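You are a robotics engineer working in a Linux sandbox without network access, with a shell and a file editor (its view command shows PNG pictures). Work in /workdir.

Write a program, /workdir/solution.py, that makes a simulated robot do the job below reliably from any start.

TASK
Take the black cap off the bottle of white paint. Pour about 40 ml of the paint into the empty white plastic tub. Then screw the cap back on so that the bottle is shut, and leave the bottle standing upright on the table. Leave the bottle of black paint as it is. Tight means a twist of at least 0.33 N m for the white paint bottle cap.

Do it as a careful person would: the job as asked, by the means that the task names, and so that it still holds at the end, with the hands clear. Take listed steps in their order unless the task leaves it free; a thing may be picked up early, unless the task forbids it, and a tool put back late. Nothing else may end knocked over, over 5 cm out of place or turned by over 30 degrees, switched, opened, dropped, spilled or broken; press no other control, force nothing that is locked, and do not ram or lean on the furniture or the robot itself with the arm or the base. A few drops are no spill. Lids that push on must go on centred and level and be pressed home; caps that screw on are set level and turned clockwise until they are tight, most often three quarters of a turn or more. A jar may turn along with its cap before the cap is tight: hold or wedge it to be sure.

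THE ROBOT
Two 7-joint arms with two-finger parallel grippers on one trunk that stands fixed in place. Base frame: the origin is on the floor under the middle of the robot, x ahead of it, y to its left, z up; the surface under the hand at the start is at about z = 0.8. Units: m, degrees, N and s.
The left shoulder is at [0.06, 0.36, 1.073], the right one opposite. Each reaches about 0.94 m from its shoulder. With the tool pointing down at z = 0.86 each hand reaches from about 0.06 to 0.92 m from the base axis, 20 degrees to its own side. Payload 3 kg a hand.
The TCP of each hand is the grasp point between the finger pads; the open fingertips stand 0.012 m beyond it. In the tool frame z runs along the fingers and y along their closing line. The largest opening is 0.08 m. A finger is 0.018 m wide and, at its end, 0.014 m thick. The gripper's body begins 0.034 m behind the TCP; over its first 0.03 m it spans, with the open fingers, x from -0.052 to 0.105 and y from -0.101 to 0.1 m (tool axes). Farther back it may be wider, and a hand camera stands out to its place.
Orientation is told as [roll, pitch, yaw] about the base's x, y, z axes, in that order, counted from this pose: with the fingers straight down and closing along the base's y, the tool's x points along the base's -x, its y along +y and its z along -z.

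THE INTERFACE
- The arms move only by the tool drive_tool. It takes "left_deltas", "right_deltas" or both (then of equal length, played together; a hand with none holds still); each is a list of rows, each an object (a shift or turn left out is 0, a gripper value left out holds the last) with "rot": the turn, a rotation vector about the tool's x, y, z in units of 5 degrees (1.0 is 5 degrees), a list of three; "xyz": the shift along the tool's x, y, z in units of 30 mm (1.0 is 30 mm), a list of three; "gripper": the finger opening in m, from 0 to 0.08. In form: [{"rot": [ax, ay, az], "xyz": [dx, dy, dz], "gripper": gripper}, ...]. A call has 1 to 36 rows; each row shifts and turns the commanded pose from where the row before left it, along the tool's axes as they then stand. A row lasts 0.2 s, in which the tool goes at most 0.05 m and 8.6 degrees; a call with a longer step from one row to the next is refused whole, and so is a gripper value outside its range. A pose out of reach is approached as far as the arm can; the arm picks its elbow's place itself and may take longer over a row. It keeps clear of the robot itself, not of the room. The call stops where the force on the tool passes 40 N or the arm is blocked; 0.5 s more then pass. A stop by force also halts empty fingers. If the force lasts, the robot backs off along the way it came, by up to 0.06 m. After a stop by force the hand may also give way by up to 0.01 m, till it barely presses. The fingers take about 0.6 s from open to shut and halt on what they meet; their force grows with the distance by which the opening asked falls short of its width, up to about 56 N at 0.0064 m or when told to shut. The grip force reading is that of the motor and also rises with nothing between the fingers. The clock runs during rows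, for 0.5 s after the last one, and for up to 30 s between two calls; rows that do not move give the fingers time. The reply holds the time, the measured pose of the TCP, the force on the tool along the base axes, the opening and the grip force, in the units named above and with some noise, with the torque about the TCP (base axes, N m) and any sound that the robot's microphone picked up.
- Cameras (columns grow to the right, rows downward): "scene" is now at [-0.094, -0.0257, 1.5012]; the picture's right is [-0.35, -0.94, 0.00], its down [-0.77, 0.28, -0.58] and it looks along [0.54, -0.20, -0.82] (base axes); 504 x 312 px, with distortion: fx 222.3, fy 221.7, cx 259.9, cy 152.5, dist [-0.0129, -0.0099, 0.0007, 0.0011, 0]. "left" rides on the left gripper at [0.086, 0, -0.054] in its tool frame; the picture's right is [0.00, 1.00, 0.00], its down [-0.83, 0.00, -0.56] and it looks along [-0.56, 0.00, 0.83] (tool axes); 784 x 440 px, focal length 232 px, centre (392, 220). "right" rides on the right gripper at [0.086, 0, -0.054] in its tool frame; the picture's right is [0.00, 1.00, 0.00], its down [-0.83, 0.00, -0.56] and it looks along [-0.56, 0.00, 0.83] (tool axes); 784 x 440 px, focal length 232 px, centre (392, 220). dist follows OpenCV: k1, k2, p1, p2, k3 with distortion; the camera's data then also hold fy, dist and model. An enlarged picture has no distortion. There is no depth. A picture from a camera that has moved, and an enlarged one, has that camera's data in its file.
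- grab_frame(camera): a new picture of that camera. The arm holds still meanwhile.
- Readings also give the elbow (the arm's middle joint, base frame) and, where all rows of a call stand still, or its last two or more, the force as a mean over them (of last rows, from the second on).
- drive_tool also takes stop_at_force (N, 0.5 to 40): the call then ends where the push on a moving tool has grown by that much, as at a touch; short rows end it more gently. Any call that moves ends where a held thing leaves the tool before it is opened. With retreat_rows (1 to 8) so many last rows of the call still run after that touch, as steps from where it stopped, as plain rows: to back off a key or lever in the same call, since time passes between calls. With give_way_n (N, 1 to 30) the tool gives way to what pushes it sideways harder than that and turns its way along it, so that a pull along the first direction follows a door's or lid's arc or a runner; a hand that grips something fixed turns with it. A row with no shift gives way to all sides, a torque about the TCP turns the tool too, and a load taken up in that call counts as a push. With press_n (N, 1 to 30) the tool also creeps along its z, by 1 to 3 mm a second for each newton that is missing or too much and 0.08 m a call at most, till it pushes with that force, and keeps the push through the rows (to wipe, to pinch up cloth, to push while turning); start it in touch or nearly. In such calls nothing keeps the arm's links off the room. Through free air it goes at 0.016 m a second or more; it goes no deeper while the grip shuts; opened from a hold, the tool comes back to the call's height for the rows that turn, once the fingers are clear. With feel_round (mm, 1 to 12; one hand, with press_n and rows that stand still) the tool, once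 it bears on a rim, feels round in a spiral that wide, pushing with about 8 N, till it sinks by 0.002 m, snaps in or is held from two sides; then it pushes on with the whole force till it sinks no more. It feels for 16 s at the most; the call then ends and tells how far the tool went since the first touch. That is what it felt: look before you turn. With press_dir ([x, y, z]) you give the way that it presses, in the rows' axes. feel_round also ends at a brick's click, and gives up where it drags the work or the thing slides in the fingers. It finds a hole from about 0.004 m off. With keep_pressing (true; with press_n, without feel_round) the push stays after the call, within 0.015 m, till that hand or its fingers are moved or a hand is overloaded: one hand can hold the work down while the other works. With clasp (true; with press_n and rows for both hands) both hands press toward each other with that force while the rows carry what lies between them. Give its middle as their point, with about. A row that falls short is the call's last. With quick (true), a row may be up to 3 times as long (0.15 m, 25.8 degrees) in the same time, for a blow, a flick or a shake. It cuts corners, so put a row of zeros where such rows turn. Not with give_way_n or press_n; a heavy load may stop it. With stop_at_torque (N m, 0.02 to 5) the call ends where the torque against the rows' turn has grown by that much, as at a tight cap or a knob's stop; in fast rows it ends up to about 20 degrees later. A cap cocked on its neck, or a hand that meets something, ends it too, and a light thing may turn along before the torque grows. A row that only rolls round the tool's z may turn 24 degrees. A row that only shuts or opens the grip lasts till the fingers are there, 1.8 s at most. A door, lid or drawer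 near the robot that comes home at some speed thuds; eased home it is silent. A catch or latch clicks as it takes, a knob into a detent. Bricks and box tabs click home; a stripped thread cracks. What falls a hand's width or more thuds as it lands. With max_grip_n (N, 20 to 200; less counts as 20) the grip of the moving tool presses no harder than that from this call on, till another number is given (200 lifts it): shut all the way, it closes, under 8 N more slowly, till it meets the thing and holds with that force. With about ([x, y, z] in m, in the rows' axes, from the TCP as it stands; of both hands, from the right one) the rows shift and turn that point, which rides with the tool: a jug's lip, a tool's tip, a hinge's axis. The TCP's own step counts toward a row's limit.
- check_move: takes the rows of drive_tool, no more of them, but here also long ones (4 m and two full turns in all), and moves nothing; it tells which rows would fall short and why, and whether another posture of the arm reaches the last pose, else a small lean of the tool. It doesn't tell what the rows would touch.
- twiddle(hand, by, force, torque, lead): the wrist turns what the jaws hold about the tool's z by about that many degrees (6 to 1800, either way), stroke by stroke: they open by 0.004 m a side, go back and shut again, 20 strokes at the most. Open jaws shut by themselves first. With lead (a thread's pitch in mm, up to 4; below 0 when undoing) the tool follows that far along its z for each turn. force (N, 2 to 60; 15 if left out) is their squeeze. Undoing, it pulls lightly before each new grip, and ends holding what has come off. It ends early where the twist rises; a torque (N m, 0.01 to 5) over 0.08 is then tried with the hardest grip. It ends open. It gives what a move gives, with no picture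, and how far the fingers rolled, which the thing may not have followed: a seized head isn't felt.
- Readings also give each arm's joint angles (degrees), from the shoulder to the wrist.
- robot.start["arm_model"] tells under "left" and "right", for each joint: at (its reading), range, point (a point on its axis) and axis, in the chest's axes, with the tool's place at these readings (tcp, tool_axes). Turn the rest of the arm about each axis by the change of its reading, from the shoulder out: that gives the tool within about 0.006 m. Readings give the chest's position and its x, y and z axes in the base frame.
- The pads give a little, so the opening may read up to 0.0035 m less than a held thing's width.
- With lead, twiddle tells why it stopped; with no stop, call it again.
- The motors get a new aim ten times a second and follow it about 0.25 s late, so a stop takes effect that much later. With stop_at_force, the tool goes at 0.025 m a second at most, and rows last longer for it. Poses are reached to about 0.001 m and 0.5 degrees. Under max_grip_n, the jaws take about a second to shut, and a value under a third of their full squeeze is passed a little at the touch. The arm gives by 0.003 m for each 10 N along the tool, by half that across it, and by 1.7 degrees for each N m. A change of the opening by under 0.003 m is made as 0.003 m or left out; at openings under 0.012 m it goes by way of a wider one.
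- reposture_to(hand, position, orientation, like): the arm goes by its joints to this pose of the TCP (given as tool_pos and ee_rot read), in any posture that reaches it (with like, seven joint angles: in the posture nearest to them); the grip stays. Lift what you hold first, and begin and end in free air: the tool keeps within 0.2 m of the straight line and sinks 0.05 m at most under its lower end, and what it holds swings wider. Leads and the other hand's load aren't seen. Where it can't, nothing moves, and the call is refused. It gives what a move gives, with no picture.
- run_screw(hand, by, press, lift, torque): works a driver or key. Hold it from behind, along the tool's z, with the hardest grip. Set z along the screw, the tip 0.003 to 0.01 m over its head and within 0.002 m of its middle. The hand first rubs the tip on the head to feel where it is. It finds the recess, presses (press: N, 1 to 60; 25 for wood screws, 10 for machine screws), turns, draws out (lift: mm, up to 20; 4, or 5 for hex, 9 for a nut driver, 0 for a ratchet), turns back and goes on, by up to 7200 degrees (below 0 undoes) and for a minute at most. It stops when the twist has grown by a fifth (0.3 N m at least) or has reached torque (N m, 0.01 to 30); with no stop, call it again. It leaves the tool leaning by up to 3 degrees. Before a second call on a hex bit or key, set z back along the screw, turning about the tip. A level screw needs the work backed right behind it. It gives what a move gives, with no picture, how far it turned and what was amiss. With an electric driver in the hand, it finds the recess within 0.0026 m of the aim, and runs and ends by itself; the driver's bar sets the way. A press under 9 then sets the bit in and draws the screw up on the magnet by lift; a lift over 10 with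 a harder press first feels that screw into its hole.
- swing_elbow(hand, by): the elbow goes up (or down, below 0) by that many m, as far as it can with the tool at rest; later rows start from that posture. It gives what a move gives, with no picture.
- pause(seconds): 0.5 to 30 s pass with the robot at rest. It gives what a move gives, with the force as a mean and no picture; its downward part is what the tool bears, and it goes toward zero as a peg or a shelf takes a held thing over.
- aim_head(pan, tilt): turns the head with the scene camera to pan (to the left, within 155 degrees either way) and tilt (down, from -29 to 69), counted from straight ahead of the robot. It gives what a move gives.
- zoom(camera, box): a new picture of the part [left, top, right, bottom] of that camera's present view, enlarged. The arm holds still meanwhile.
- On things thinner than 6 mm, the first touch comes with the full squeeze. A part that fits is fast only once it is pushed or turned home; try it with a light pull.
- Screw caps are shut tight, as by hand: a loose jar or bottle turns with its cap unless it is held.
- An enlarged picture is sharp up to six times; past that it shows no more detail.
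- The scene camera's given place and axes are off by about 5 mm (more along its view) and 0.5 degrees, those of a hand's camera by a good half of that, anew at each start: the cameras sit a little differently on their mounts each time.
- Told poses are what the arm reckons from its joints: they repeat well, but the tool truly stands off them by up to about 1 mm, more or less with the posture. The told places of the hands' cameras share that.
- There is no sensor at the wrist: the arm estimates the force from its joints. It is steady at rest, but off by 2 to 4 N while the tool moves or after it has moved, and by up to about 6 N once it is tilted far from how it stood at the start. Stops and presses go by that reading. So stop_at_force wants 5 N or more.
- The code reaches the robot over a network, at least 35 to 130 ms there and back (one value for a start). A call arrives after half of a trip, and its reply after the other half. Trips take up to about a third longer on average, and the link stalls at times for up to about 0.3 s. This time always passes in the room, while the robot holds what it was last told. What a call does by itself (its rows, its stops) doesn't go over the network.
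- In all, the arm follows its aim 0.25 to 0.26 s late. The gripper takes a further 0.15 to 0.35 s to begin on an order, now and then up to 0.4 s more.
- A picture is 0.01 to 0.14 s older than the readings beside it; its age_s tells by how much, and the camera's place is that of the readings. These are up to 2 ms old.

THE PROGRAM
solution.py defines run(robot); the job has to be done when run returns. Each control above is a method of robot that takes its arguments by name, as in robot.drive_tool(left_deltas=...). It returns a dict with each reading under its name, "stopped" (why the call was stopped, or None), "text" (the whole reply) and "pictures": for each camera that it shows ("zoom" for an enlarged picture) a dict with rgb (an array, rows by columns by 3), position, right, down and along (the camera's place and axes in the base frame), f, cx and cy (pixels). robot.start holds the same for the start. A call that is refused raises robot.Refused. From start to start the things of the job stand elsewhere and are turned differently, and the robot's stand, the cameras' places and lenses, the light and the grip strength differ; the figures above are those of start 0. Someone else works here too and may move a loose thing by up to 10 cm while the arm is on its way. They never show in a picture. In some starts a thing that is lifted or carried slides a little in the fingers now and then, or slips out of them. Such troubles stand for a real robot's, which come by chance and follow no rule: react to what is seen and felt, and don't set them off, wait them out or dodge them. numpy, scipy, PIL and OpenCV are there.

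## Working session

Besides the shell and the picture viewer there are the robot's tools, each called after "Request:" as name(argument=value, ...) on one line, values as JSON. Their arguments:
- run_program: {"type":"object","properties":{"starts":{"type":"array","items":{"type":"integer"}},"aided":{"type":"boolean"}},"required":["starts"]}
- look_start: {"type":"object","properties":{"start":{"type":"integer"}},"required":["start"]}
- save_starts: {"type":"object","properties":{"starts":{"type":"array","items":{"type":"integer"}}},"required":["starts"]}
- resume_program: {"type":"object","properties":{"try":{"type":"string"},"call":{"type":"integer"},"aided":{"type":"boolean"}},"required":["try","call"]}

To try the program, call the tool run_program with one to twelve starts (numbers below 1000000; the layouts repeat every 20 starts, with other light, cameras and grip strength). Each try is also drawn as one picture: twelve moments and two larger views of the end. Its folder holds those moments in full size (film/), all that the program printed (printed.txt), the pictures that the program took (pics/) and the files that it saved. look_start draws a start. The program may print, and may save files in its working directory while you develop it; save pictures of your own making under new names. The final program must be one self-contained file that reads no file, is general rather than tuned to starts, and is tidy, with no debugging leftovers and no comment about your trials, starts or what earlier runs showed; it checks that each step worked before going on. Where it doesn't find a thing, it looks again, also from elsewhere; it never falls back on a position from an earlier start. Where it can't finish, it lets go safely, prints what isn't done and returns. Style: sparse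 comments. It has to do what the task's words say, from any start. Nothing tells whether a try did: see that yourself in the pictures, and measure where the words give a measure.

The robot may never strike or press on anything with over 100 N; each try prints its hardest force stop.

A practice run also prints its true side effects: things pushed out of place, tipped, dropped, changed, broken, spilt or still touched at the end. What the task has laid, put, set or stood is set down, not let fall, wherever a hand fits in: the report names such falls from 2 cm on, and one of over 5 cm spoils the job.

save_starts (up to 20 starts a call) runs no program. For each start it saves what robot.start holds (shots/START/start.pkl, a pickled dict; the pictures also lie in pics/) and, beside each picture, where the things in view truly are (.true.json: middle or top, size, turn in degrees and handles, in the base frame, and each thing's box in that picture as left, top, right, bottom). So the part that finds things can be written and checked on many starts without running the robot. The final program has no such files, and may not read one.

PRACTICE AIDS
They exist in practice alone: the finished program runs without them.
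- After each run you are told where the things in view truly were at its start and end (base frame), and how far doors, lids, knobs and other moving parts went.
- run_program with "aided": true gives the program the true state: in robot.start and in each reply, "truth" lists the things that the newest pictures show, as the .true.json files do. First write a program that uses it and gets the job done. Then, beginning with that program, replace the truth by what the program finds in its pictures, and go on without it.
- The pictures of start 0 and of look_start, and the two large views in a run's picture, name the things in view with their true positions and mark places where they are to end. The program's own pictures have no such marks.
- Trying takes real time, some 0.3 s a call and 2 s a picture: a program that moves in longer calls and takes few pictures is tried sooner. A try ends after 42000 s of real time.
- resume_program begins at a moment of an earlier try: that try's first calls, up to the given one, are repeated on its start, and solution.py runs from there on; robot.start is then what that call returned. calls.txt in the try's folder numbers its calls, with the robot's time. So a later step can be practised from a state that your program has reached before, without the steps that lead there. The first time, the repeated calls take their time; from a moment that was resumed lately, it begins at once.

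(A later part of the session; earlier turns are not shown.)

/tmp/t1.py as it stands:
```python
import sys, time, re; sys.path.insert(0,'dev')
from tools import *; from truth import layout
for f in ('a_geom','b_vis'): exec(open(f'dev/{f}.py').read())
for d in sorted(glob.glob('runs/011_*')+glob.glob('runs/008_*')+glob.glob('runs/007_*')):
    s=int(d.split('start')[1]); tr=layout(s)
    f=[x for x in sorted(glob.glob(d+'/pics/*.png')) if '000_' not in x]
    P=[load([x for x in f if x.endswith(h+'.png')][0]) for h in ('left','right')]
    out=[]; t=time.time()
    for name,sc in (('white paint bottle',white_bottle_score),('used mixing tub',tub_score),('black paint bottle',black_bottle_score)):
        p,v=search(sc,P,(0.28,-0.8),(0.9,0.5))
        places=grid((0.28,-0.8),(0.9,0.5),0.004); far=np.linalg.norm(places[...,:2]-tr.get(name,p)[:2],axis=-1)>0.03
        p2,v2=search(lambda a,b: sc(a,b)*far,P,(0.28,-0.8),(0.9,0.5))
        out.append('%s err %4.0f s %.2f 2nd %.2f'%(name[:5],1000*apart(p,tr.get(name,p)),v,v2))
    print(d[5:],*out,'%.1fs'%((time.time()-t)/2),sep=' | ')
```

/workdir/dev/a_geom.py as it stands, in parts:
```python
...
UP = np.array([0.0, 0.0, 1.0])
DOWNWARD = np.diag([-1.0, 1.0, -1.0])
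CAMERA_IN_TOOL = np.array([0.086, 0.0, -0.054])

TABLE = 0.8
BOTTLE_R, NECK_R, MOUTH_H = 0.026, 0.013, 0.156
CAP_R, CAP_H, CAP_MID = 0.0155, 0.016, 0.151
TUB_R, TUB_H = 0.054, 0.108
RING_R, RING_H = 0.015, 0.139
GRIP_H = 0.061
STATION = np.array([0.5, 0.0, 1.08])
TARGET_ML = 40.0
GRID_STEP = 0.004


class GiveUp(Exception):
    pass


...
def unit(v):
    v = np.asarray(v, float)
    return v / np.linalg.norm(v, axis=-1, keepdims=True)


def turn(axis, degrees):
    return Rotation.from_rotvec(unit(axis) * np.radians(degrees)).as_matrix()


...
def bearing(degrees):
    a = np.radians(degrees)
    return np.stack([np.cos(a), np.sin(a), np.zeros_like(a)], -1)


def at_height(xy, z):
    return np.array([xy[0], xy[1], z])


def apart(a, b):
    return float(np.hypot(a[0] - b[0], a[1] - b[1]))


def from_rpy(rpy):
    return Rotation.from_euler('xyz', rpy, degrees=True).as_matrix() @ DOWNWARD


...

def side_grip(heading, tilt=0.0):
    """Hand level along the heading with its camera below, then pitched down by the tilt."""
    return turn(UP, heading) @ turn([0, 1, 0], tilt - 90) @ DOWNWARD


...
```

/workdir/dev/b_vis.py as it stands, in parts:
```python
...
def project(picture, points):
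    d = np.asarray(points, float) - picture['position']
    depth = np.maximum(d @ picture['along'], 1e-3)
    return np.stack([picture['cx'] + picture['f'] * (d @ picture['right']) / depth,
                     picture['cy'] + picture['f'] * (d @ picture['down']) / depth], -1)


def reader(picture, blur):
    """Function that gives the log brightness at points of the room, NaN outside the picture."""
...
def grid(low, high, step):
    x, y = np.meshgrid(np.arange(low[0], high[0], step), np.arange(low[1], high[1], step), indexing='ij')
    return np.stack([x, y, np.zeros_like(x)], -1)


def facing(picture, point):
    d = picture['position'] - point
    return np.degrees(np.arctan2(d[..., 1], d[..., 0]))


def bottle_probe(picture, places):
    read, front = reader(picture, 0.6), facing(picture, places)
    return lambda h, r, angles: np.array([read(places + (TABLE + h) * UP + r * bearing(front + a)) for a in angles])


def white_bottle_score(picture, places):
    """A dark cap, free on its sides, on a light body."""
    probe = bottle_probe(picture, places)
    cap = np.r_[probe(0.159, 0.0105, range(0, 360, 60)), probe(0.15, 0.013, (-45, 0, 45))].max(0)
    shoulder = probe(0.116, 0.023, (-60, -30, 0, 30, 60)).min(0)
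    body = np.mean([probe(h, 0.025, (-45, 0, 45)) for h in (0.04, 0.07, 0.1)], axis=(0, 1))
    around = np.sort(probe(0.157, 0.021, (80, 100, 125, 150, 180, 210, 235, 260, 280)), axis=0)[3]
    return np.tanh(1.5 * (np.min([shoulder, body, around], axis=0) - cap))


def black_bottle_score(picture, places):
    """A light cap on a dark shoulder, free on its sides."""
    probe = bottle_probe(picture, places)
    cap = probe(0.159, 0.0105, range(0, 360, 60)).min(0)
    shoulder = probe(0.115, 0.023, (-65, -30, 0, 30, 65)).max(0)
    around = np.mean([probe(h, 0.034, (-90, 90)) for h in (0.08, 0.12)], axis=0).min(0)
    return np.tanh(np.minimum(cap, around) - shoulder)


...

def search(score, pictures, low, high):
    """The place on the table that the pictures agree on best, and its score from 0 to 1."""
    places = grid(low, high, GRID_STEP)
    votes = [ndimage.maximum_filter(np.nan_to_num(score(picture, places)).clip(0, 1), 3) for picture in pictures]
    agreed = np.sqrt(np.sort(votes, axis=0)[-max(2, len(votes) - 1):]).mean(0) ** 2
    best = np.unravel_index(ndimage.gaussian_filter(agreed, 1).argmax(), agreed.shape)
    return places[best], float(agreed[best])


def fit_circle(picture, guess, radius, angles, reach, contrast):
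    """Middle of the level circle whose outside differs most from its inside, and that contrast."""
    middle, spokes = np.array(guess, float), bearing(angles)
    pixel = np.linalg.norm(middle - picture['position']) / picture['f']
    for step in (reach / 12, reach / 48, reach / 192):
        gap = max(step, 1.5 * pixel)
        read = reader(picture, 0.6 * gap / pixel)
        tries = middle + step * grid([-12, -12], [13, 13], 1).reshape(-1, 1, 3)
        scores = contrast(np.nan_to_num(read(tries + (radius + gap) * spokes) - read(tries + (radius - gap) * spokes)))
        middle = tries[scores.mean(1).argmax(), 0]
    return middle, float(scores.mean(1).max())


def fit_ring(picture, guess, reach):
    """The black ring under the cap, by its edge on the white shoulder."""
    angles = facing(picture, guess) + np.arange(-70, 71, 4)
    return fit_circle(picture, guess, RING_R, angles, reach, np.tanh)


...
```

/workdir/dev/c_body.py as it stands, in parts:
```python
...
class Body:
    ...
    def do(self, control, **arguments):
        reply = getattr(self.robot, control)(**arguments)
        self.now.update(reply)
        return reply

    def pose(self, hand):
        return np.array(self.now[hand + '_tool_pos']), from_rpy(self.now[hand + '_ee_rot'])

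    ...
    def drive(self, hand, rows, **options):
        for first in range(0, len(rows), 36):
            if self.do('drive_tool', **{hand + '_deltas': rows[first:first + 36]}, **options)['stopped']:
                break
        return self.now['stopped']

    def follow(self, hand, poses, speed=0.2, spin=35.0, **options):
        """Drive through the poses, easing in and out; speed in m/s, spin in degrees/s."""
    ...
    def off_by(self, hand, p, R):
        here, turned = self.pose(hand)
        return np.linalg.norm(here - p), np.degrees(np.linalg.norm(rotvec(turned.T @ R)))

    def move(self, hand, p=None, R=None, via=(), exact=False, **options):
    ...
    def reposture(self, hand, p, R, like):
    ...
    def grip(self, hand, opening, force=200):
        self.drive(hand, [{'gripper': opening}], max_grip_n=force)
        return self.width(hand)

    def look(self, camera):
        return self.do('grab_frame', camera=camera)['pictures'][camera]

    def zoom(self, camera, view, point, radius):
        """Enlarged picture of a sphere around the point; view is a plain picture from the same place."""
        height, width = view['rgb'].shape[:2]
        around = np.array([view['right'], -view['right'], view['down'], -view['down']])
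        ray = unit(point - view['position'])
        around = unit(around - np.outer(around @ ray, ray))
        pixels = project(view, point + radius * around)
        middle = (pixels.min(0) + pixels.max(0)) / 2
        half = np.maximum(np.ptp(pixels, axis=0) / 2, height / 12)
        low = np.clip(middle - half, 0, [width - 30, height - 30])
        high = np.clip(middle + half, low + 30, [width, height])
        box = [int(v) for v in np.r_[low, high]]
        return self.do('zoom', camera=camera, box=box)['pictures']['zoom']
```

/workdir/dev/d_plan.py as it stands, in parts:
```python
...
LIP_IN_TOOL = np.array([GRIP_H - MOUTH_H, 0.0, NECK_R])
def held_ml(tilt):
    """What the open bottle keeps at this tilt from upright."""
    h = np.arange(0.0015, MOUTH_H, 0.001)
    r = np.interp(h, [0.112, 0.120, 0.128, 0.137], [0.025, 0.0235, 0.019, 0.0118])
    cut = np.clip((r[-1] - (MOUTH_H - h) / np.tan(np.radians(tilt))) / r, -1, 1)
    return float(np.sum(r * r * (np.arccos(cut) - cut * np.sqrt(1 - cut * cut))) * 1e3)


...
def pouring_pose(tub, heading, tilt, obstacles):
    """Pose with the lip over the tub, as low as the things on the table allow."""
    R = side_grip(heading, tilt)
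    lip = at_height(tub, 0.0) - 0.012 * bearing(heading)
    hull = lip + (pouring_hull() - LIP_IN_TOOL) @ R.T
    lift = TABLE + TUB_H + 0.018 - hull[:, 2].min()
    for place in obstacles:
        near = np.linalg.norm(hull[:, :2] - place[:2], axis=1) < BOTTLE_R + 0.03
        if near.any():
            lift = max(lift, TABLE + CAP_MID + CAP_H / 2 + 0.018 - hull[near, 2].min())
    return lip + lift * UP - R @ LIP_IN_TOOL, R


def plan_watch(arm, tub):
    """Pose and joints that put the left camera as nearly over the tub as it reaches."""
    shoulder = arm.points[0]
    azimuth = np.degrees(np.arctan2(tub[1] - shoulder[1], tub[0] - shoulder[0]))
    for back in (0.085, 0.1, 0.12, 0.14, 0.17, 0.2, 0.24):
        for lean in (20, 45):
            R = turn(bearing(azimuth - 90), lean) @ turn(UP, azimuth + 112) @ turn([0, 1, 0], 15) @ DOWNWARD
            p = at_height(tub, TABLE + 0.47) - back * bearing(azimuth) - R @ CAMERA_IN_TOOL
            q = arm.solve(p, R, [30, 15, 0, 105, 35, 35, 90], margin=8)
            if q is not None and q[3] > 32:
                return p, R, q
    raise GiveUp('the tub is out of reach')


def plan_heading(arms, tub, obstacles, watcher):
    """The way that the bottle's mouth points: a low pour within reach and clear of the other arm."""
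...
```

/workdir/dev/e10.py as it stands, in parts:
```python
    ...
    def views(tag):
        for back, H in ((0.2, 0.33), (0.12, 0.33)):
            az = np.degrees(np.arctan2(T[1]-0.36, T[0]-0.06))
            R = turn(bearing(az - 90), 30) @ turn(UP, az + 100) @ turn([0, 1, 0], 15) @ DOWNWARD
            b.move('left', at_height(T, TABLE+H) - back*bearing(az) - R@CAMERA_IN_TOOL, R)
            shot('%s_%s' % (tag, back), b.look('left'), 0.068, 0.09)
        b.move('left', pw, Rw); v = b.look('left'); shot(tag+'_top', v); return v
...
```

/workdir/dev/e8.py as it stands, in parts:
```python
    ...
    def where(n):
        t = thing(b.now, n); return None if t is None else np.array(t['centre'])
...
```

```bash
cd /workdir; python3 - <<'E'
import re
p='dev/a_geom.py'; s=open(p).read()
old=s[s.index('TABLE = 0.8'):s.index('class GiveUp')]
new='''TABLE = 0.8
BOTTLE_R, NECK_R, MOUTH_H, TOP_H = 0.026, 0.013, 0.156, 0.159
RING_R, RING_H, THREAD_LEAD = 0.015, 0.139, 0.0035
TUB_R, TUB_H, TUB_FLOOR_R = 0.054, 0.108, 0.0413
ML_PER_MM, FLOOR_COVERED_ML = 5.4, 22.0
TARGET_ML = 40.0
GRID_STEP = 0.004

BODY_GRIP_H, CAP_GRIP_H, SIGHT_H = 0.061, 0.155, 0.189
STATION = np.array([0.5, 0.0, 1.08])
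PARKING = np.array([0.5, -0.42, 1.15])


'''
s=s.replace(old,new)
s=s.replace('''def side_grip(''','''def downward(yaw):
    return turn(UP, yaw) @ DOWNWARD


def side_grip(''')
open(p,'w').write(s)

p='dev/b_vis.py'; s=open(p).read()
old=s[s.index('def white_bottle_score'):s.index('def black_bottle_score')]
new='''def white_bottle_score(picture, places):
    """A dark cap, free on its sides, on a light body."""
    probe = bottle_probe(picture, places)
    cap = np.sort(np.r_[probe(0.159, 0.009, range(0, 360, 60)), probe(0.15, 0.012, (-45, 0, 45))], axis=0)[-3]
    shoulder = np.sort(probe(0.116, 0.023, (-60, -30, 0, 30, 60)), axis=0)[1]
    body = np.mean([probe(h, 0.025, (-45, 0, 45)) for h in (0.04, 0.07, 0.1)], axis=(0, 1))
    around = np.sort(probe(0.157, 0.022, (80, 100, 125, 150, 180, 210, 235, 260, 280)), axis=0)[3]
    return np.tanh(1.5 * (np.min([shoulder, body, around], axis=0) - cap))


'''
s=s.replace(old,new)
old=s[s.index('def search('):s.index('def fit_circle')]
new='''def search(score, pictures, ruled_out=()):
    """The place on the table that the pictures agree on best, and its score from 0 to 1."""
    places = grid((0.24, -0.7), (0.92, 0.44), GRID_STEP)
    votes = [ndimage.maximum_filter(np.nan_to_num(score(picture, places)).clip(0, 1), 3) for picture in pictures]
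    agreed = np.sqrt(np.sort(votes, axis=0)[-max(2, len(votes) - 1):]).mean(0) ** 2
    for place in ruled_out:
        agreed[np.linalg.norm(places[..., :2] - place[:2], axis=-1) < 0.015] = 0
    best = np.unravel_index(ndimage.gaussian_filter(agreed, 1).argmax(), agreed.shape)
    return places[best], float(agreed[best])


'''
s=s.replace(old,new)
s=s.rstrip('\n')+'''


class Gauge:
    """Reads the paint in the tub, against a picture of the empty tub from the same side."""
    heights = np.arange(0.0, 0.035, 0.0001)

    def __init__(self, picture, rim):
        self.dry, slope = self.sample(picture, rim)
        self.floor_h = self.heights[slope[self.heights < 0.015].argmax()]

    def sample(self, picture, rim):
        """Brightness of the visible floor against the wall's, and its slope up the far wall."""
        away, base = facing(picture, rim) + 180, at_height(rim, TABLE)
        radii = TUB_FLOOR_R + (TUB_R - TUB_FLOOR_R) * self.heights / TUB_H
        wall = base + self.heights[:, None, None] * UP + radii[:, None, None] * bearing(away + np.arange(-55, 55, 0.6))
        profile = np.nanmedian(reader(picture, 0.5)(wall), axis=1)
        floor = grid((-0.012, -0.04), (0.04, 0.04), 0.001).reshape(-1, 3)
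        floor = floor[(np.linalg.norm(floor, axis=1) < 0.037) & (np.linalg.norm(floor - [0.037, 0, 0], axis=1) < 0.049)]
        light = reader(picture, 1.5)(base + 0.0075 * UP + floor @ turn(UP, away).T)
        return light - profile[-80:].mean(), ndimage.gaussian_filter1d(profile, 3, order=1)

    def read(self, picture, rim):
        light, slope = self.sample(picture, rim)
        covered = np.mean(light > self.dry + 0.35)
        if covered < 0.95:
            return FLOOR_COVERED_ML * covered
        level = self.heights[np.where(self.heights > self.floor_h, slope, 0).argmin()]
        return max(FLOOR_COVERED_ML, 1000 * ML_PER_MM * (level - self.floor_h))


'''
open(p,'w').write(s)

p='dev/c_body.py'; s=open(p).read()
old=s[s.index('    def zoom('):]
new='''    def zoom(self, point, radius):
        """Enlarged picture from the left hand of a sphere around the point."""
        lens = self.robot.start['pictures']['left']
        height, width = lens['rgb'].shape[:2]
        p, R = self.pose('left')
        carried = R @ from_rpy(self.robot.start['left_ee_rot']).T
        view = dict(lens, position=p + R @ CAMERA_IN_TOOL, **{k: carried @ lens[k] for k in ('right', 'down', 'along')})
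        ray = unit(point - view['position'])
        around = np.array([view['right'], -view['right'], view['down'], -view['down']])
        pixels = project(view, point + radius * unit(around - np.outer(around @ ray, ray)))
        middle, half = (pixels.min(0) + pixels.max(0)) / 2, np.maximum(np.ptp(pixels, axis=0) / 2, height / 12)
        low = np.clip(middle - half, 0, [width - 30, height - 30])
        high = np.clip(middle + half, low + 30, [width, height])
        return self.do('zoom', camera='left', box=[int(v) for v in np.r_[low, high]])['pictures']['zoom']

    def yaw(self):
        """The left hand's turn about the vertical, unwrapped to the range of its wrist."""
        x = self.pose('left')[1][:, 0]
        return (np.degrees(np.arctan2(-x[1], -x[0])) + 265) % 360 - 265

    def spin(self, degrees, step=20.0, lead=0.0, **options):
        """Roll the left hand, anticlockwise from above, rising by the lead for each turn."""
        count = max(1, int(np.ceil(abs(degrees) / step)))
        row = {'rot': [0, 0, -degrees / count / 5], 'xyz': [0, 0, -degrees / count / 360 * lead / 0.03]}
        return self.drive('left', [row] * count, **options)

    def hover(self, p, yaw, **options):
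        """Left hand straight down at p."""
        if abs(yaw - self.yaw()) > 100:
            if self.off_by('left', self.pose('left')[0], downward(self.yaw()))[1] > 3:
                self.move('left', R=downward(self.yaw()))
            self.spin(yaw - self.yaw())
        self.move('left', p, downward(yaw), **options)


'''
s=s.replace(old,new)
open(p,'w').write(s)

p='dev/d_plan.py'; s=open(p).read()
s=s.replace('GRIP_H','BODY_GRIP_H').replace('TABLE + CAP_MID + CAP_H / 2','TABLE + TOP_H')
s=s.replace('"""Pose and joints that put the left camera as nearly over the tub as it reaches."""','"""Pose and joints from which the left camera sees the floor and far wall of the tub."""')
s=s.replace('(0.085, 0.1, 0.12, 0.14, 0.17, 0.2, 0.24)','(0.15, 0.17, 0.2)').replace('(20, 45)','(25, 45)').replace('TABLE + 0.47','TABLE + 0.37')
open(p,'w').write(s)
E
cat > dev/e_job.py <<'E'
# The job

VIEWS = [((0.5, 0.2, 1.33), (0, 7, 0)), ((0.48, -0.05, 1.27), (-15, 7, 0)),
         ((0.62, 0.08, 1.25), (-10, 15, 0)), ((0.42, 0.1, 1.22), (0, 0, 0))]
CARRY_YAW, SHUT_YAW, OPEN_YAW = -180, -230, 70


class Job(Body):
    def __init__(self, robot):
        super().__init__(robot)
        self.home = self.tub = self.ring = self.gauge = None
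        self.obstacles = []
        self.parallax = self.poured = 0.0
        self.holder, self.is_open = None, False

    def holds(self, hand):
        return self.width(hand) > (0.02 if hand == 'left' else 0.04)

    def survey(self, score, good, ruled_out=()):
        """Look from more and more places until the thing stands out."""
        pictures = []
        for p, rpy in VIEWS:
            if not pictures and abs(self.yaw()) > 100:
                self.hover(p, 0)
            self.move('left', p, from_rpy(rpy))
            pictures.append(self.look('left'))
            if len(pictures) > 1:
                place, agreement = search(score, pictures, ruled_out)
                if agreement > good:
                    break
        return place, pictures

    def spot_ring(self, guess, reach):
        ring, contrast = fit_ring(self.zoom(guess, RING_R + reach + 0.005), guess, reach)
        return ring if contrast > 0.5 else None

    def sight(self, guess, yaw):
        """The ring as it seems from two opposite sides, the last one at this yaw."""
        seen = []
        for side in (yaw + 180 if yaw < -90 else yaw - 180, yaw):
            self.hover(guess + (SIGHT_H - RING_H) * UP, side)
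            seen.append(self.spot_ring(guess, 0.02))
            if seen[-1] is None:
                return None
        return seen

    def locate_ring(self, yaw):
        """The ring of the held bottle; its height follows from the parallax of the two views."""
        for _ in range(3):
            seen = self.sight(self.ring, yaw)
            if seen is not None:
                rise = 0.7 * ((seen[1] - seen[0]) @ bearing(yaw) - self.parallax)
                guess, self.ring = self.ring, np.mean(seen, axis=0) + rise * UP
                if np.linalg.norm(self.ring - guess) < 0.006:
                    return
        raise GiveUp('the neck of the bottle cannot be found')

    def over_ring(self, height):
        return self.ring + (height - RING_H) * UP

    def pick_up(self):
        self.move('right', (0.45, -0.35, 1.25))
        self.reposture('right', PARKING, side_grip(90), [0, 5, -25, 135, 65, 105, -141])
        ruled_out = []
        for _ in range(6):
            self.grip('left', 0.08)
            place = self.survey(white_bottle_score, 0.7, ruled_out[-2:])[0]
            self.move('left', at_height(place, 1.08), DOWNWARD)
            ring = self.spot_ring(at_height(place, TABLE + RING_H), 0.025)
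            if ring is None:
                ruled_out.append(place)
            elif self.lift_by_cap(ring):
                return
            self.move('left', at_height(self.pose('left')[0], 1.1))
        raise GiveUp('the bottle of white paint could not be picked up')

    def lift_by_cap(self, guess):
        seen = self.sight(guess, CARRY_YAW)
        if seen is None or apart(*seen) > 0.025:
            return False
        self.ring = self.home = np.mean(seen, axis=0)
        self.parallax = (seen[1] - seen[0]) @ bearing(CARRY_YAW)
        self.move('left', self.over_ring(CAP_GRIP_H + 0.015), exact=True)
        self.move('left', self.over_ring(CAP_GRIP_H), speed=0.04)
        ring = self.spot_ring(seen[1], 0.012)
        if ring is None or apart(ring, seen[1]) > 0.005:
            return False
        if 0.026 < self.grip('left', 0, 35) < 0.034:
            self.move('left', self.over_ring(CAP_GRIP_H + 0.015), speed=0.03)
            self.move('left', at_height(self.ring, 1.17), speed=0.12)
            if self.holds('left'):
                self.holder = 'left'
                return True
        self.grip('left', 0.08)
        return False

    def hand_over(self):
        self.ring = STATION + (RING_H - BODY_GRIP_H) * UP
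        self.hover(self.over_ring(CAP_GRIP_H), CARRY_YAW, exact=True, speed=0.15)
        if not self.holds('left'):
            self.holder = None
            raise GiveUp('the bottle slipped out of the hand')
        self.move('right', STATION - 0.12 * bearing(90), side_grip(90))
        self.move('right', STATION, side_grip(90), exact=True, speed=0.1)
        if not 0.044 < self.grip('right', 0, 45) < 0.057:
            raise GiveUp('the right hand got no hold of the bottle')
        self.grip('right', 0)
        self.grip('left', 0.06)
        self.holder = 'right'

    def comes_off(self):
        p, R = self.pose('left')
        if self.follow('left', [(p + 0.02 * UP, R)], speed=0.015, stop_at_force=10):
            self.move('left', p, R)
            return False
        return self.holds('left')

    def uncap(self):
        for _ in range(4):
            self.grip('left', 0.06)
            self.locate_ring(SHUT_YAW)
            self.hover(self.over_ring(CAP_GRIP_H), SHUT_YAW, exact=True)
            if not 0.026 < self.grip('left', 0) < 0.034:
                continue
            self.is_open = True
            self.spin(50, 5, THREAD_LEAD)
            self.spin(OPEN_YAW - self.yaw(), 10, THREAD_LEAD)
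            if self.comes_off():
                self.move('left', self.over_ring(SIGHT_H + 0.01))
                return
        raise GiveUp('the cap does not come off')

    def pour(self):
        for _ in range(4):
            self.move('left', VIEWS[0][0])
            self.move('right', PARKING, side_grip(90))
            self.tub, pictures = self.survey(tub_score, 0.4)
            black, agreement = search(black_bottle_score, pictures)
            self.obstacles = [black] if agreement > 0.5 else []
            *watch, joints = plan_watch(self.arms['left'], self.tub)
            heading = plan_heading(self.arms, self.tub, self.obstacles, joints)
            p, R = pouring_pose(self.tub, heading, 35, self.obstacles)
            self.move('left', VIEWS[0][0])
            self.move('right', at_height(p, 1.12), side_grip(heading))
            try:
                self.move('right', p, R, speed=0.1, spin=20)
                self.move('left', *watch)
                if self.dose(heading):
                    return
            finally:
                self.move('left', VIEWS[0][0], DOWNWARD)
                self.move('right', at_height(p, 1.12), side_grip(heading), speed=0.1, spin=20)
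        raise GiveUp('the tub cannot be found')

    def tip(self, heading, start, end):
        """Turn the bottle about its lip from one tilt to another."""
        count = max(2, int(np.ceil(abs(end - start) / 3)))
        poses = [pouring_pose(self.tub, heading, tilt, self.obstacles) for tilt in np.linspace(start, end, count + 1)]
        lips = [p + R @ LIP_IN_TOOL for p, R in poses]
        rows = [{'rot': [0, (end - start) / count / 5, 0], 'xyz': (R.T @ (b - a) / 0.03).tolist()}
                for (_, R), a, b in zip(poses, lips, lips[1:])]
        if self.drive('right', rows, about=LIP_IN_TOOL.tolist()):
            raise GiveUp('the bottle met something over the tub')
        return end

    def measure(self, rim):
        """Update the amount poured; False if the tub is no longer there."""
        picture = self.zoom(at_height(rim, TABLE + 0.06), 0.075)
        place, contrast = fit_rim(picture, rim, 0.008)
        if contrast < 0.4 or apart(place, rim) > 0.003:
            return False
        self.gauge = self.gauge or Gauge(picture, rim)
        self.poured = self.gauge.read(picture, rim)
        return True

    def dose(self, heading):
        """Tilt in ever smaller steps, as the paint runs late, and back off to let it settle."""
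        rim, contrast = fit_rim(self.zoom(at_height(self.tub, TABLE + 0.08), 0.09), self.tub, 0.02)
        if contrast < 0.4:
            return False
        tilt = self.tip(heading, 35, 50)
        try:
            before = self.poured
            while self.measure(rim):
                coming, before = max(0.0, self.poured - before), self.poured
                if self.poured + coming > TARGET_ML - 2:
                    deepest, tilt = tilt, self.tip(heading, tilt, tilt - 6)
                    self.do('pause', seconds=3)
                    if not self.measure(rim):
                        break
                    if self.poured > TARGET_ML - 4:
                        return True
                    before, tilt = self.poured, self.tip(heading, tilt, deepest)
                elif tilt > 100 or not self.holds('right'):
                    raise GiveUp('no more paint comes')
                else:
                    step = np.clip(0.3 * (TARGET_ML - self.poured - 2 * coming) - 2, 1, 8)
                    tilt = self.tip(heading, tilt, tilt + min(5.0, step / (held_ml(tilt) - held_ml(tilt + 1))))
                self.do('pause', seconds=2)
            return False
        finally:
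            self.tip(heading, tilt, 35)
            self.do('pause', seconds=1)

    def twist(self):
        """Clockwise twist on the bottle, as the resting right arm feels it."""
        return -self.now['right_torque'][2]

    def recap(self):
        self.move('left', VIEWS[0][0])
        self.move('right', STATION, side_grip(90), exact=True)
        for attempt in range(4):
            if not self.holds('left'):
                raise GiveUp('the cap slipped out of the hand')
            self.move('left', self.over_ring(SIGHT_H + 0.04), downward(self.yaw()))
            self.locate_ring(OPEN_YAW)
            self.hover(self.over_ring(CAP_GRIP_H + 0.02), OPEN_YAW, exact=True)
            rest = self.twist()
            self.follow('left', [(self.over_ring(CAP_GRIP_H - 0.004), downward(OPEN_YAW))], speed=0.008, stop_at_force=6)
            if attempt or self.pose('left')[0][2] > self.over_ring(CAP_GRIP_H + 0.009)[2]:
                self.drive('left', [{}] * 5, press_n=8, feel_round=4)
            if self.screw_home(rest):
                self.is_open = False
                return
            self.spin(OPEN_YAW - self.yaw(), 10, THREAD_LEAD)
            if not self.comes_off():
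                self.uncap()
        raise GiveUp('the cap does not go on')

    def screw_home(self, rest):
        """True if the cap gets tight after a proper turn; a cocked one jams early."""
        turned = 0.0
        for _ in range(5):
            start, twist = self.yaw(), 0.0
            self.spin(SHUT_YAW - start, 5, THREAD_LEAD, press_n=5, stop_at_torque=0.5)
            while twist < 0.7 and self.yaw() > SHUT_YAW - 8:
                self.spin(-4, 4, THREAD_LEAD)
                twist, earlier = self.twist() - rest, twist
                if twist < earlier + 0.005 and earlier > 0.5:
                    twist = earlier
                    break
            turned += start - self.yaw()
            if twist > 0.5:
                return turned > 150
            if self.comes_off():
                return False
            p = self.pose('left')[0]
            self.grip('left', 0.05)
            self.hover(p, -60, exact=True)
            self.grip('left', 0)
        return False

    def free_place(self, clear_of, distance):
        """The place nearest to where the bottle stood that keeps the distance from these others."""
        places = self.home + grid((-0.2, -0.2), (0.101, 0.201), 0.01).reshape(-1, 3)
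        return min(places, key=lambda p: apart(p, self.home) + 10 * sum(max(0, distance - apart(p, o)) for o in clear_of))

    def stand(self, place, height):
        """Lower what the left hand holds till it stands, let go and rise."""
        self.hover(at_height(place, 1.17), CARRY_YAW, speed=0.15)
        self.move('left', at_height(place, TABLE + height + 0.02), speed=0.12)
        self.follow('left', [(at_height(place, TABLE + height - 0.008), downward(CARRY_YAW))], speed=0.01, stop_at_force=7)
        self.grip('left', 0.06)
        self.move('left', at_height(place, TABLE + SIGHT_H), speed=0.08)

    def put_back(self):
        others = self.obstacles + ([] if self.tub is None else [self.tub])
        place = self.free_place(others, TUB_R + BOTTLE_R + 0.012)
        if self.holder == 'right':
            if self.is_open and self.holds('left'):
                self.move('left', self.over_ring(SIGHT_H + 0.02))
                self.stand(self.free_place(others + [place], 0.17), TOP_H - CAP_GRIP_H + 0.008)
                self.hover(VIEWS[0][0], CARRY_YAW)
                self.move('right', STATION, side_grip(90), exact=True)
                self.hover(self.over_ring(SIGHT_H), CARRY_YAW)
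            self.grip('left', 0.06)
            self.hover(self.over_ring(CAP_GRIP_H), CARRY_YAW, exact=True)
            if not 0.02 < self.grip('left', 0, 35) < 0.034:
                raise GiveUp('the left hand got no hold of the bottle')
        self.grip('right', 0.08)
        if apart(self.pose('right')[0], PARKING) > 0.01:
            self.move('right', PARKING, side_grip(90), via=[STATION - 0.12 * bearing(90)])
        self.stand(place, CAP_GRIP_H)
        self.holder = None
        stands = self.spot_ring(at_height(place, TABLE + RING_H), 0.02) is not None
        self.move('left', at_height(place, 1.15))
        if not stands:
            raise GiveUp('the bottle does not stand where it was put')


def run(robot):
    job = Job(robot)

    def attempt(task, *steps):
        try:
            for step in steps:
                step()
        except (GiveUp, robot.Refused) as trouble:
            print(f'Not done: {task} ({trouble}).')

    attempt('opening the bottle and pouring', job.pick_up, job.hand_over, job.uncap, job.pour)
    if job.is_open:
        attempt('shutting the bottle', job.recap)
    if job.holder:
        attempt('standing the bottle on the table', job.put_back)
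    print(f'Poured about {job.poured:.0f} ml.')
E
cat > dev/spy.py <<'E'


import pickle as _pk, traceback as _tb
LOG = open('log.txt', 'w')
def _say(*a):
    LOG.write(' '.join(map(str, a))+'\n'); LOG.flush()
def _thing(rep, name):
    for t in rep.get('truth', []):
        if t['name'] == name: return t
def _state(b):
    r = b.now; out = []
    for n, h in (('white paint bottle', 'right'), ('white paint bottle', 'left'), ('white paint bottle cap', 'left')):
        t = _thing(r, n)
        if t and b.width(h) < 0.056 and not (n[-1]=='e' and h=='left' and b.width('right')<0.06):
            p, R = b.pose(h); out.append('%s/%s %s t%s y%d' % (n[-3:], h[0], np.round(R.T@(t['centre']-p)*1000).astype(int), t['tilt'], t['yaw']))
    return ' '.join(map(str, ['t', r['time_s'], 'w', b.width('left'), b.width('right'), *out, 'L', np.round(b.pose('left')[0]*1000, 1), 'yaw %.0f' % b.yaw(), 'F', r['left_contact_force'], 'Tz', r['left_torque'][2], r['right_torque'][2], (r.get('stopped') or '')[:60]]))
def _fmt(v):
    if isinstance(v, np.ndarray): return str(np.round(v*1000, 1)) if v.size <= 3 else '<>'
    if isinstance(v, (list, tuple)): return '(' + ' '.join(_fmt(x) for x in v[:4]) + ')'
    if isinstance(v, dict): return '{}'
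    if isinstance(v, float): return '%.4g' % v
    if callable(v): return getattr(v, '__name__', '')
    return str(v)[:40]
_J = []
def _wrap(name):
    f = getattr(Job, name)
    def g(self, *a, **k):
        _J[:] = [self]
        try: r = f(self, *a, **k)
        except Exception as e:
            _say(name, 'RAISED', repr(e), _state(self)); raise
        _say(name, _fmt(a), '->', _fmt(r), '|', _state(self)); return r
    setattr(Job, name, g)
for _n in ('pick_up lift_by_cap hand_over comes_off uncap pour dose recap screw_home stand put_back grip locate_ring').split(): _wrap(_n)
def _wrapf(name):
    f = globals()[name]
    def g(*a, **k):
        r = f(*a, **k); _say('  ', name, _fmt(a), '->', _fmt(r)); return r
    globals()[name] = g
for _n in ('search', 'fit_ring', 'plan_heading'): _wrapf(_n)
_do = Body.do
_last = {}
def _do2(self, control, **k):
    r = _do(self, control, **k); _last['n'] = _last.get('n', 0)+1
    snd = [l for l in r['text'].split('\n') if 'sound' in l.lower() or 'heard' in l.lower()]
    if r.get('stopped') or snd or 'feel_round' in k or 'press_n' in k or (len(k.get('left_deltas', [])) == 1 and 'rot' in k['left_deltas'][0] and 'max_grip_n' not in k and self.holder == 'right'):
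        _say('   call', _last['n'], control, [x for x in k if 'deltas' not in x], _state(self), snd or '')
    for t in r.get('truth', []):
        n = t['name']; c = np.array(t['centre'])
        if n in _last and np.linalg.norm(c-_last[n]) > 0.004 and not (n.startswith('white paint bottle') and (self.holder or self.width('left') < 0.05)):
            _say('   MOVED', n, _last[n], c, 'call', _last['n'], 't', r['time_s'])
        if n not in _last and ('paint bottle' in n or 'tub' in n): _say('   truth', n, c)
        _last[n] = c
    return r
Body.do = _do2
_fit_rim = fit_rim
def fit_rim(*a):
    r = _fit_rim(*a); _last['rim'] = r; _last['pic'] = a[0]; return r
_measure = Job.measure
def _measure2(self, rim):
    r = _measure(self, rim); tilt = np.degrees(np.arccos(-self.pose('right')[1][2, 0]))
    _say('   measure', r, 'call', _last['n'], 'ml %.1f' % self.poured, 'tilt %.1f' % tilt, 'model %.0f' % held_ml(tilt), 'rim', _fmt(_last['rim']), 'floor', self.gauge and round(self.gauge.floor_h*1000, 1), _state(self).split(' L ')[0])
    return r
Job.measure = _measure2
E
cat > dev/build.sh <<'E'
#!/bin/bash
cd /workdir/dev; cat a_geom.py b_vis.py c_body.py d_plan.py e_job.py "$@" > ../solution.py; python3 -m py_compile ../solution.py && wc -l ../solution.py
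E
chmod +x dev/build.sh; dev/build.sh spy.py; tail -c 200 dev/d_plan.py | cat -A | tail -4; sed -i 's/search(sc,P,(0.28,-0.8),(0.9,0.5))/search(sc,P)/; s/,P,(0.28,-0.8),(0.9,0.5))/,P)/; s/places=grid((0.28,-0.8),(0.9,0.5),0.004)/places=grid((0.24, -0.7), (0.92, 0.44),0.004)/' /tmp/t1.py; python3 /tmp/t1.py
```

```text
821 ../solution.py
        raise GiveUp('no way to pour into the tub')$
    return best[1]$
$
$
007_start0 | white err    1 s 0.85 2nd 0.41 | used  err    4 s 0.71 2nd 0.31 | black err    2 s 0.96 2nd 0.35 | 1.6s
008_start1 | white err    1 s 0.89 2nd 0.50 | used  err    1 s 0.84 2nd 0.30 | black err  425 s 0.30 2nd 0.30 | 1.5s
008_start2 | white err    1 s 0.91 2nd 0.39 | used  err    7 s 0.89 2nd 0.29 | black err    6 s 0.97 2nd 0.38 | 1.5s
008_start3 | white err    3 s 0.89 2nd 0.53 | used  err    2 s 0.88 2nd 0.28 | black err    8 s 0.95 2nd 0.31 | 1.5s
008_start4 | white err   10 s 0.72 2nd 0.54 | used  err    6 s 0.97 2nd 0.21 | black err   12 s 0.24 2nd 0.24 | 1.5s
008_start5 | white err    1 s 0.91 2nd 0.40 | used  err    3 s 0.93 2nd 0.27 | black err  498 s 0.31 2nd 0.31 | 1.5s
008_start6 | white err    6 s 0.55 2nd 0.47 | used  err    3 s 0.93 2nd 0.21 | black err    2 s 0.97 2nd 0.24 | 1.5s
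011_start1008 | white err    3 s 0.98 2nd 0.41 | used  err    3 s 0.91 2nd 0.28 | black err    6 s 0.96 2nd 0.28 | 1.5s
011_start13 | white err  221 s 0.77 2nd 0.77 | used  err    3 s 0.95 2nd 0.26 | black err    0 s 0.94 2nd 0.33 | 1.6s
011_start2009 | white err    1 s 0.82 2nd 0.34 | used  err    2 s 0.94 2nd 0.25 | black err    8 s 0.24 2nd 0.26 | 1.4s
011_start3 | white err    3 s 0.89 2nd 0.48 | used  err    4 s 0.88 2nd 0.26 | black err    8 s 0.95 2nd 0.31 | 1.4s
011_start30010 | white err    6 s 0.88 2nd 0.43 | used  err    6 s 0.88 2nd 0.27 | black err    0 s 0.98 2nd 0.29 | 1.4s
011_start411 | white err    3 s 0.95 2nd 0.40 | used  err    2 s 0.94 2nd 0.26 | black err    5 s 0.25 2nd 0.25 | 1.4s
011_start6 | white err    6 s 0.58 2nd 0.41 | used  err    3 s 0.95 2nd 0.23 | black err    2 s 0.97 2nd 0.26 | 1.5s
011_start7 | white err  146 s 0.62 2nd 0.62 | used  err    5 s 0.49 2nd 0.25 | black err    4 s 0.95 2nd 0.25 | 1.5s
```

Request:
run_program(starts=[0,9], aided=true)

```text
start 0: the program crashed; ended at 92 s after 58 calls; force stops 0; side effects: white bottle is still touched; white bottle/cap is still touched; picture: runs/016_start0/film.png
truly, at the start (base frame, m): white paint bottle middle [0.521, 0.023, 0.878], turned -103.0 degrees; used mixing tub middle [0.668, -0.184, 0.854], turned 22.0 degrees; black paint bottle middle [0.579, -0.338, 0.878], turned 132.0 degrees; white paint bottle cap middle [0.521, 0.023, 0.951], turned -103.0 degrees; black paint bottle cap middle [0.579, -0.338, 0.951], turned 132.0 degrees; foam brush middle [0.725, 0.124, 0.809], turned -130.0 degrees; foam brush head middle [0.785, 0.194, 0.811]; upturned paper cup middle [0.822, 0.064, 0.839], turned 87.0 degrees; empty paper cup middle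 [0.69, 0.4, 0.839], turned -90.0 degrees
truly, at the end (base frame, m): white paint bottle middle [0.668, -0.257, 1.138], turned -103.0 degrees; used mixing tub middle [0.668, -0.184, 0.854], turned 22.0 degrees; black paint bottle middle [0.579, -0.338, 0.878], turned 132.0 degrees; white paint bottle cap middle [0.502, 0.201, 1.328], turned 127.0 degrees; black paint bottle cap middle [0.579, -0.338, 0.951], turned 132.0 degrees; upturned paper cup middle [0.84, -0.487, 0.839], turned 89.0 degrees; large wet canvas middle [1.05, -0.2, 0.893], turned -90.0 degrees
Traceback (most recent call last):
  File "solution.py", line 752, in run
    attempt('opening the bottle and pouring', job.pick_up, job.hand_over, job.uncap, job.pour)
    ~~~~~~~^^^^^^^^^^^^^^^^^^^^^^^^^^^^^^^^^^^^^^^^^^^^^^^^^^^^^^^^^^^^^^^^^^^^^^^^^^^^^^^^^^^
  File "solution.py", line 748, in attempt
    step()
    ~~~~^^
  File "solution.py", line 786, in g
    try: r = f(self, *a, **k)
             ~^^^^^^^^^^^^^^^
  File "solution.py", line 599, in pour
    if self.dose(heading):
       ~~~~~~~~~^^^^^^^^^
  File "solution.py", line 786, in g
    try: r = f(self, *a, **k)
             ~^^^^^^^^^^^^^^^
  File "solution.py", line 629, in dose
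    rim, contrast = fit_rim(self.zoom(at_height(self.tub, TABLE + 0.08), 0.09), self.tub, 0.02)
                            ~~~~~~~~~^^^^^^^^^^^^^^^^^^^^^^^^^^^^^^^^^^^^^^^^^
  File "solution.py", line 357, in zoom
    return self.do('zoom', camera='left', box=[int(v) for v in np.r_[low, high]])['pictures']['zoom']
           ~~~~~~~^^^^^^^^^^^^^^^^^^^^^^^^^^^^^^^^^^^^^^^^^^^^^^^^^^^^^^^^^^^^^^^
  File "solution.py", line 808, in _do2
    _say('   MOVED', n, _last[n], c, 'call', _last['n'], 't', r['time_s'])
                                                              ~^^^^^^^^^^
KeyError: 'time_s'

start 9: the program crashed; ended at 96 s after 60 calls; force stops 0; side effects: white bottle is still touched; white bottle/cap is still touched; picture: runs/016_start9/film.png
truly, at the start (base frame, m): white paint bottle middle [0.452, -0.117, 0.878], turned -44.0 degrees; used mixing tub middle [0.542, -0.315, 0.854], turned -172.0 degrees; black paint bottle middle [0.562, -0.676, 0.878], turned 14.0 degrees; white paint bottle cap middle [0.452, -0.117, 0.951], turned -45.0 degrees; black paint bottle cap middle [0.562, -0.676, 0.951], turned 14.0 degrees
truly, at the end (base frame, m): white paint bottle middle [0.544, -0.39, 1.137], turned -45.0 degrees; used mixing tub middle [0.542, -0.315, 0.854], turned -172.0 degrees; black paint bottle middle [0.562, -0.676, 0.878], turned 14.0 degrees; white paint bottle cap middle [0.5, 0.2, 1.325], turned -175.0 degrees; black paint bottle cap middle [0.562, -0.676, 0.951], turned 14.0 degrees; upturned paper cup middle [0.79, -0.586, 0.839], turned 89.0 degrees
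Traceback (most recent call last):
  File "solution.py", line 752, in run
    attempt('opening the bottle and pouring', job.pick_up, job.hand_over, job.uncap, job.pour)
    ~~~~~~~^^^^^^^^^^^^^^^^^^^^^^^^^^^^^^^^^^^^^^^^^^^^^^^^^^^^^^^^^^^^^^^^^^^^^^^^^^^^^^^^^^^
  File "solution.py", line 748, in attempt
    step()
    ~~~~^^
  File "solution.py", line 786, in g
    try: r = f(self, *a, **k)
             ~^^^^^^^^^^^^^^^
  File "solution.py", line 599, in pour
    if self.dose(heading):
       ~~~~~~~~~^^^^^^^^^
  File "solution.py", line 786, in g
    try: r = f(self, *a, **k)
             ~^^^^^^^^^^^^^^^
  File "solution.py", line 629, in dose
    rim, contrast = fit_rim(self.zoom(at_height(self.tub, TABLE + 0.08), 0.09), self.tub, 0.02)
                            ~~~~~~~~~^^^^^^^^^^^^^^^^^^^^^^^^^^^^^^^^^^^^^^^^^
  File "solution.py", line 357, in zoom
    return self.do('zoom', camera='left', box=[int(v) for v in np.r_[low, high]])['pictures']['zoom']
           ~~~~~~~^^^^^^^^^^^^^^^^^^^^^^^^^^^^^^^^^^^^^^^^^^^^^^^^^^^^^^^^^^^^^^^
  File "solution.py", line 808, in _do2
    _say('   MOVED', n, _last[n], c, 'call', _last['n'], 't', r['time_s'])
                                                              ~^^^^^^^^^^
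KeyError: 'time_s'
```

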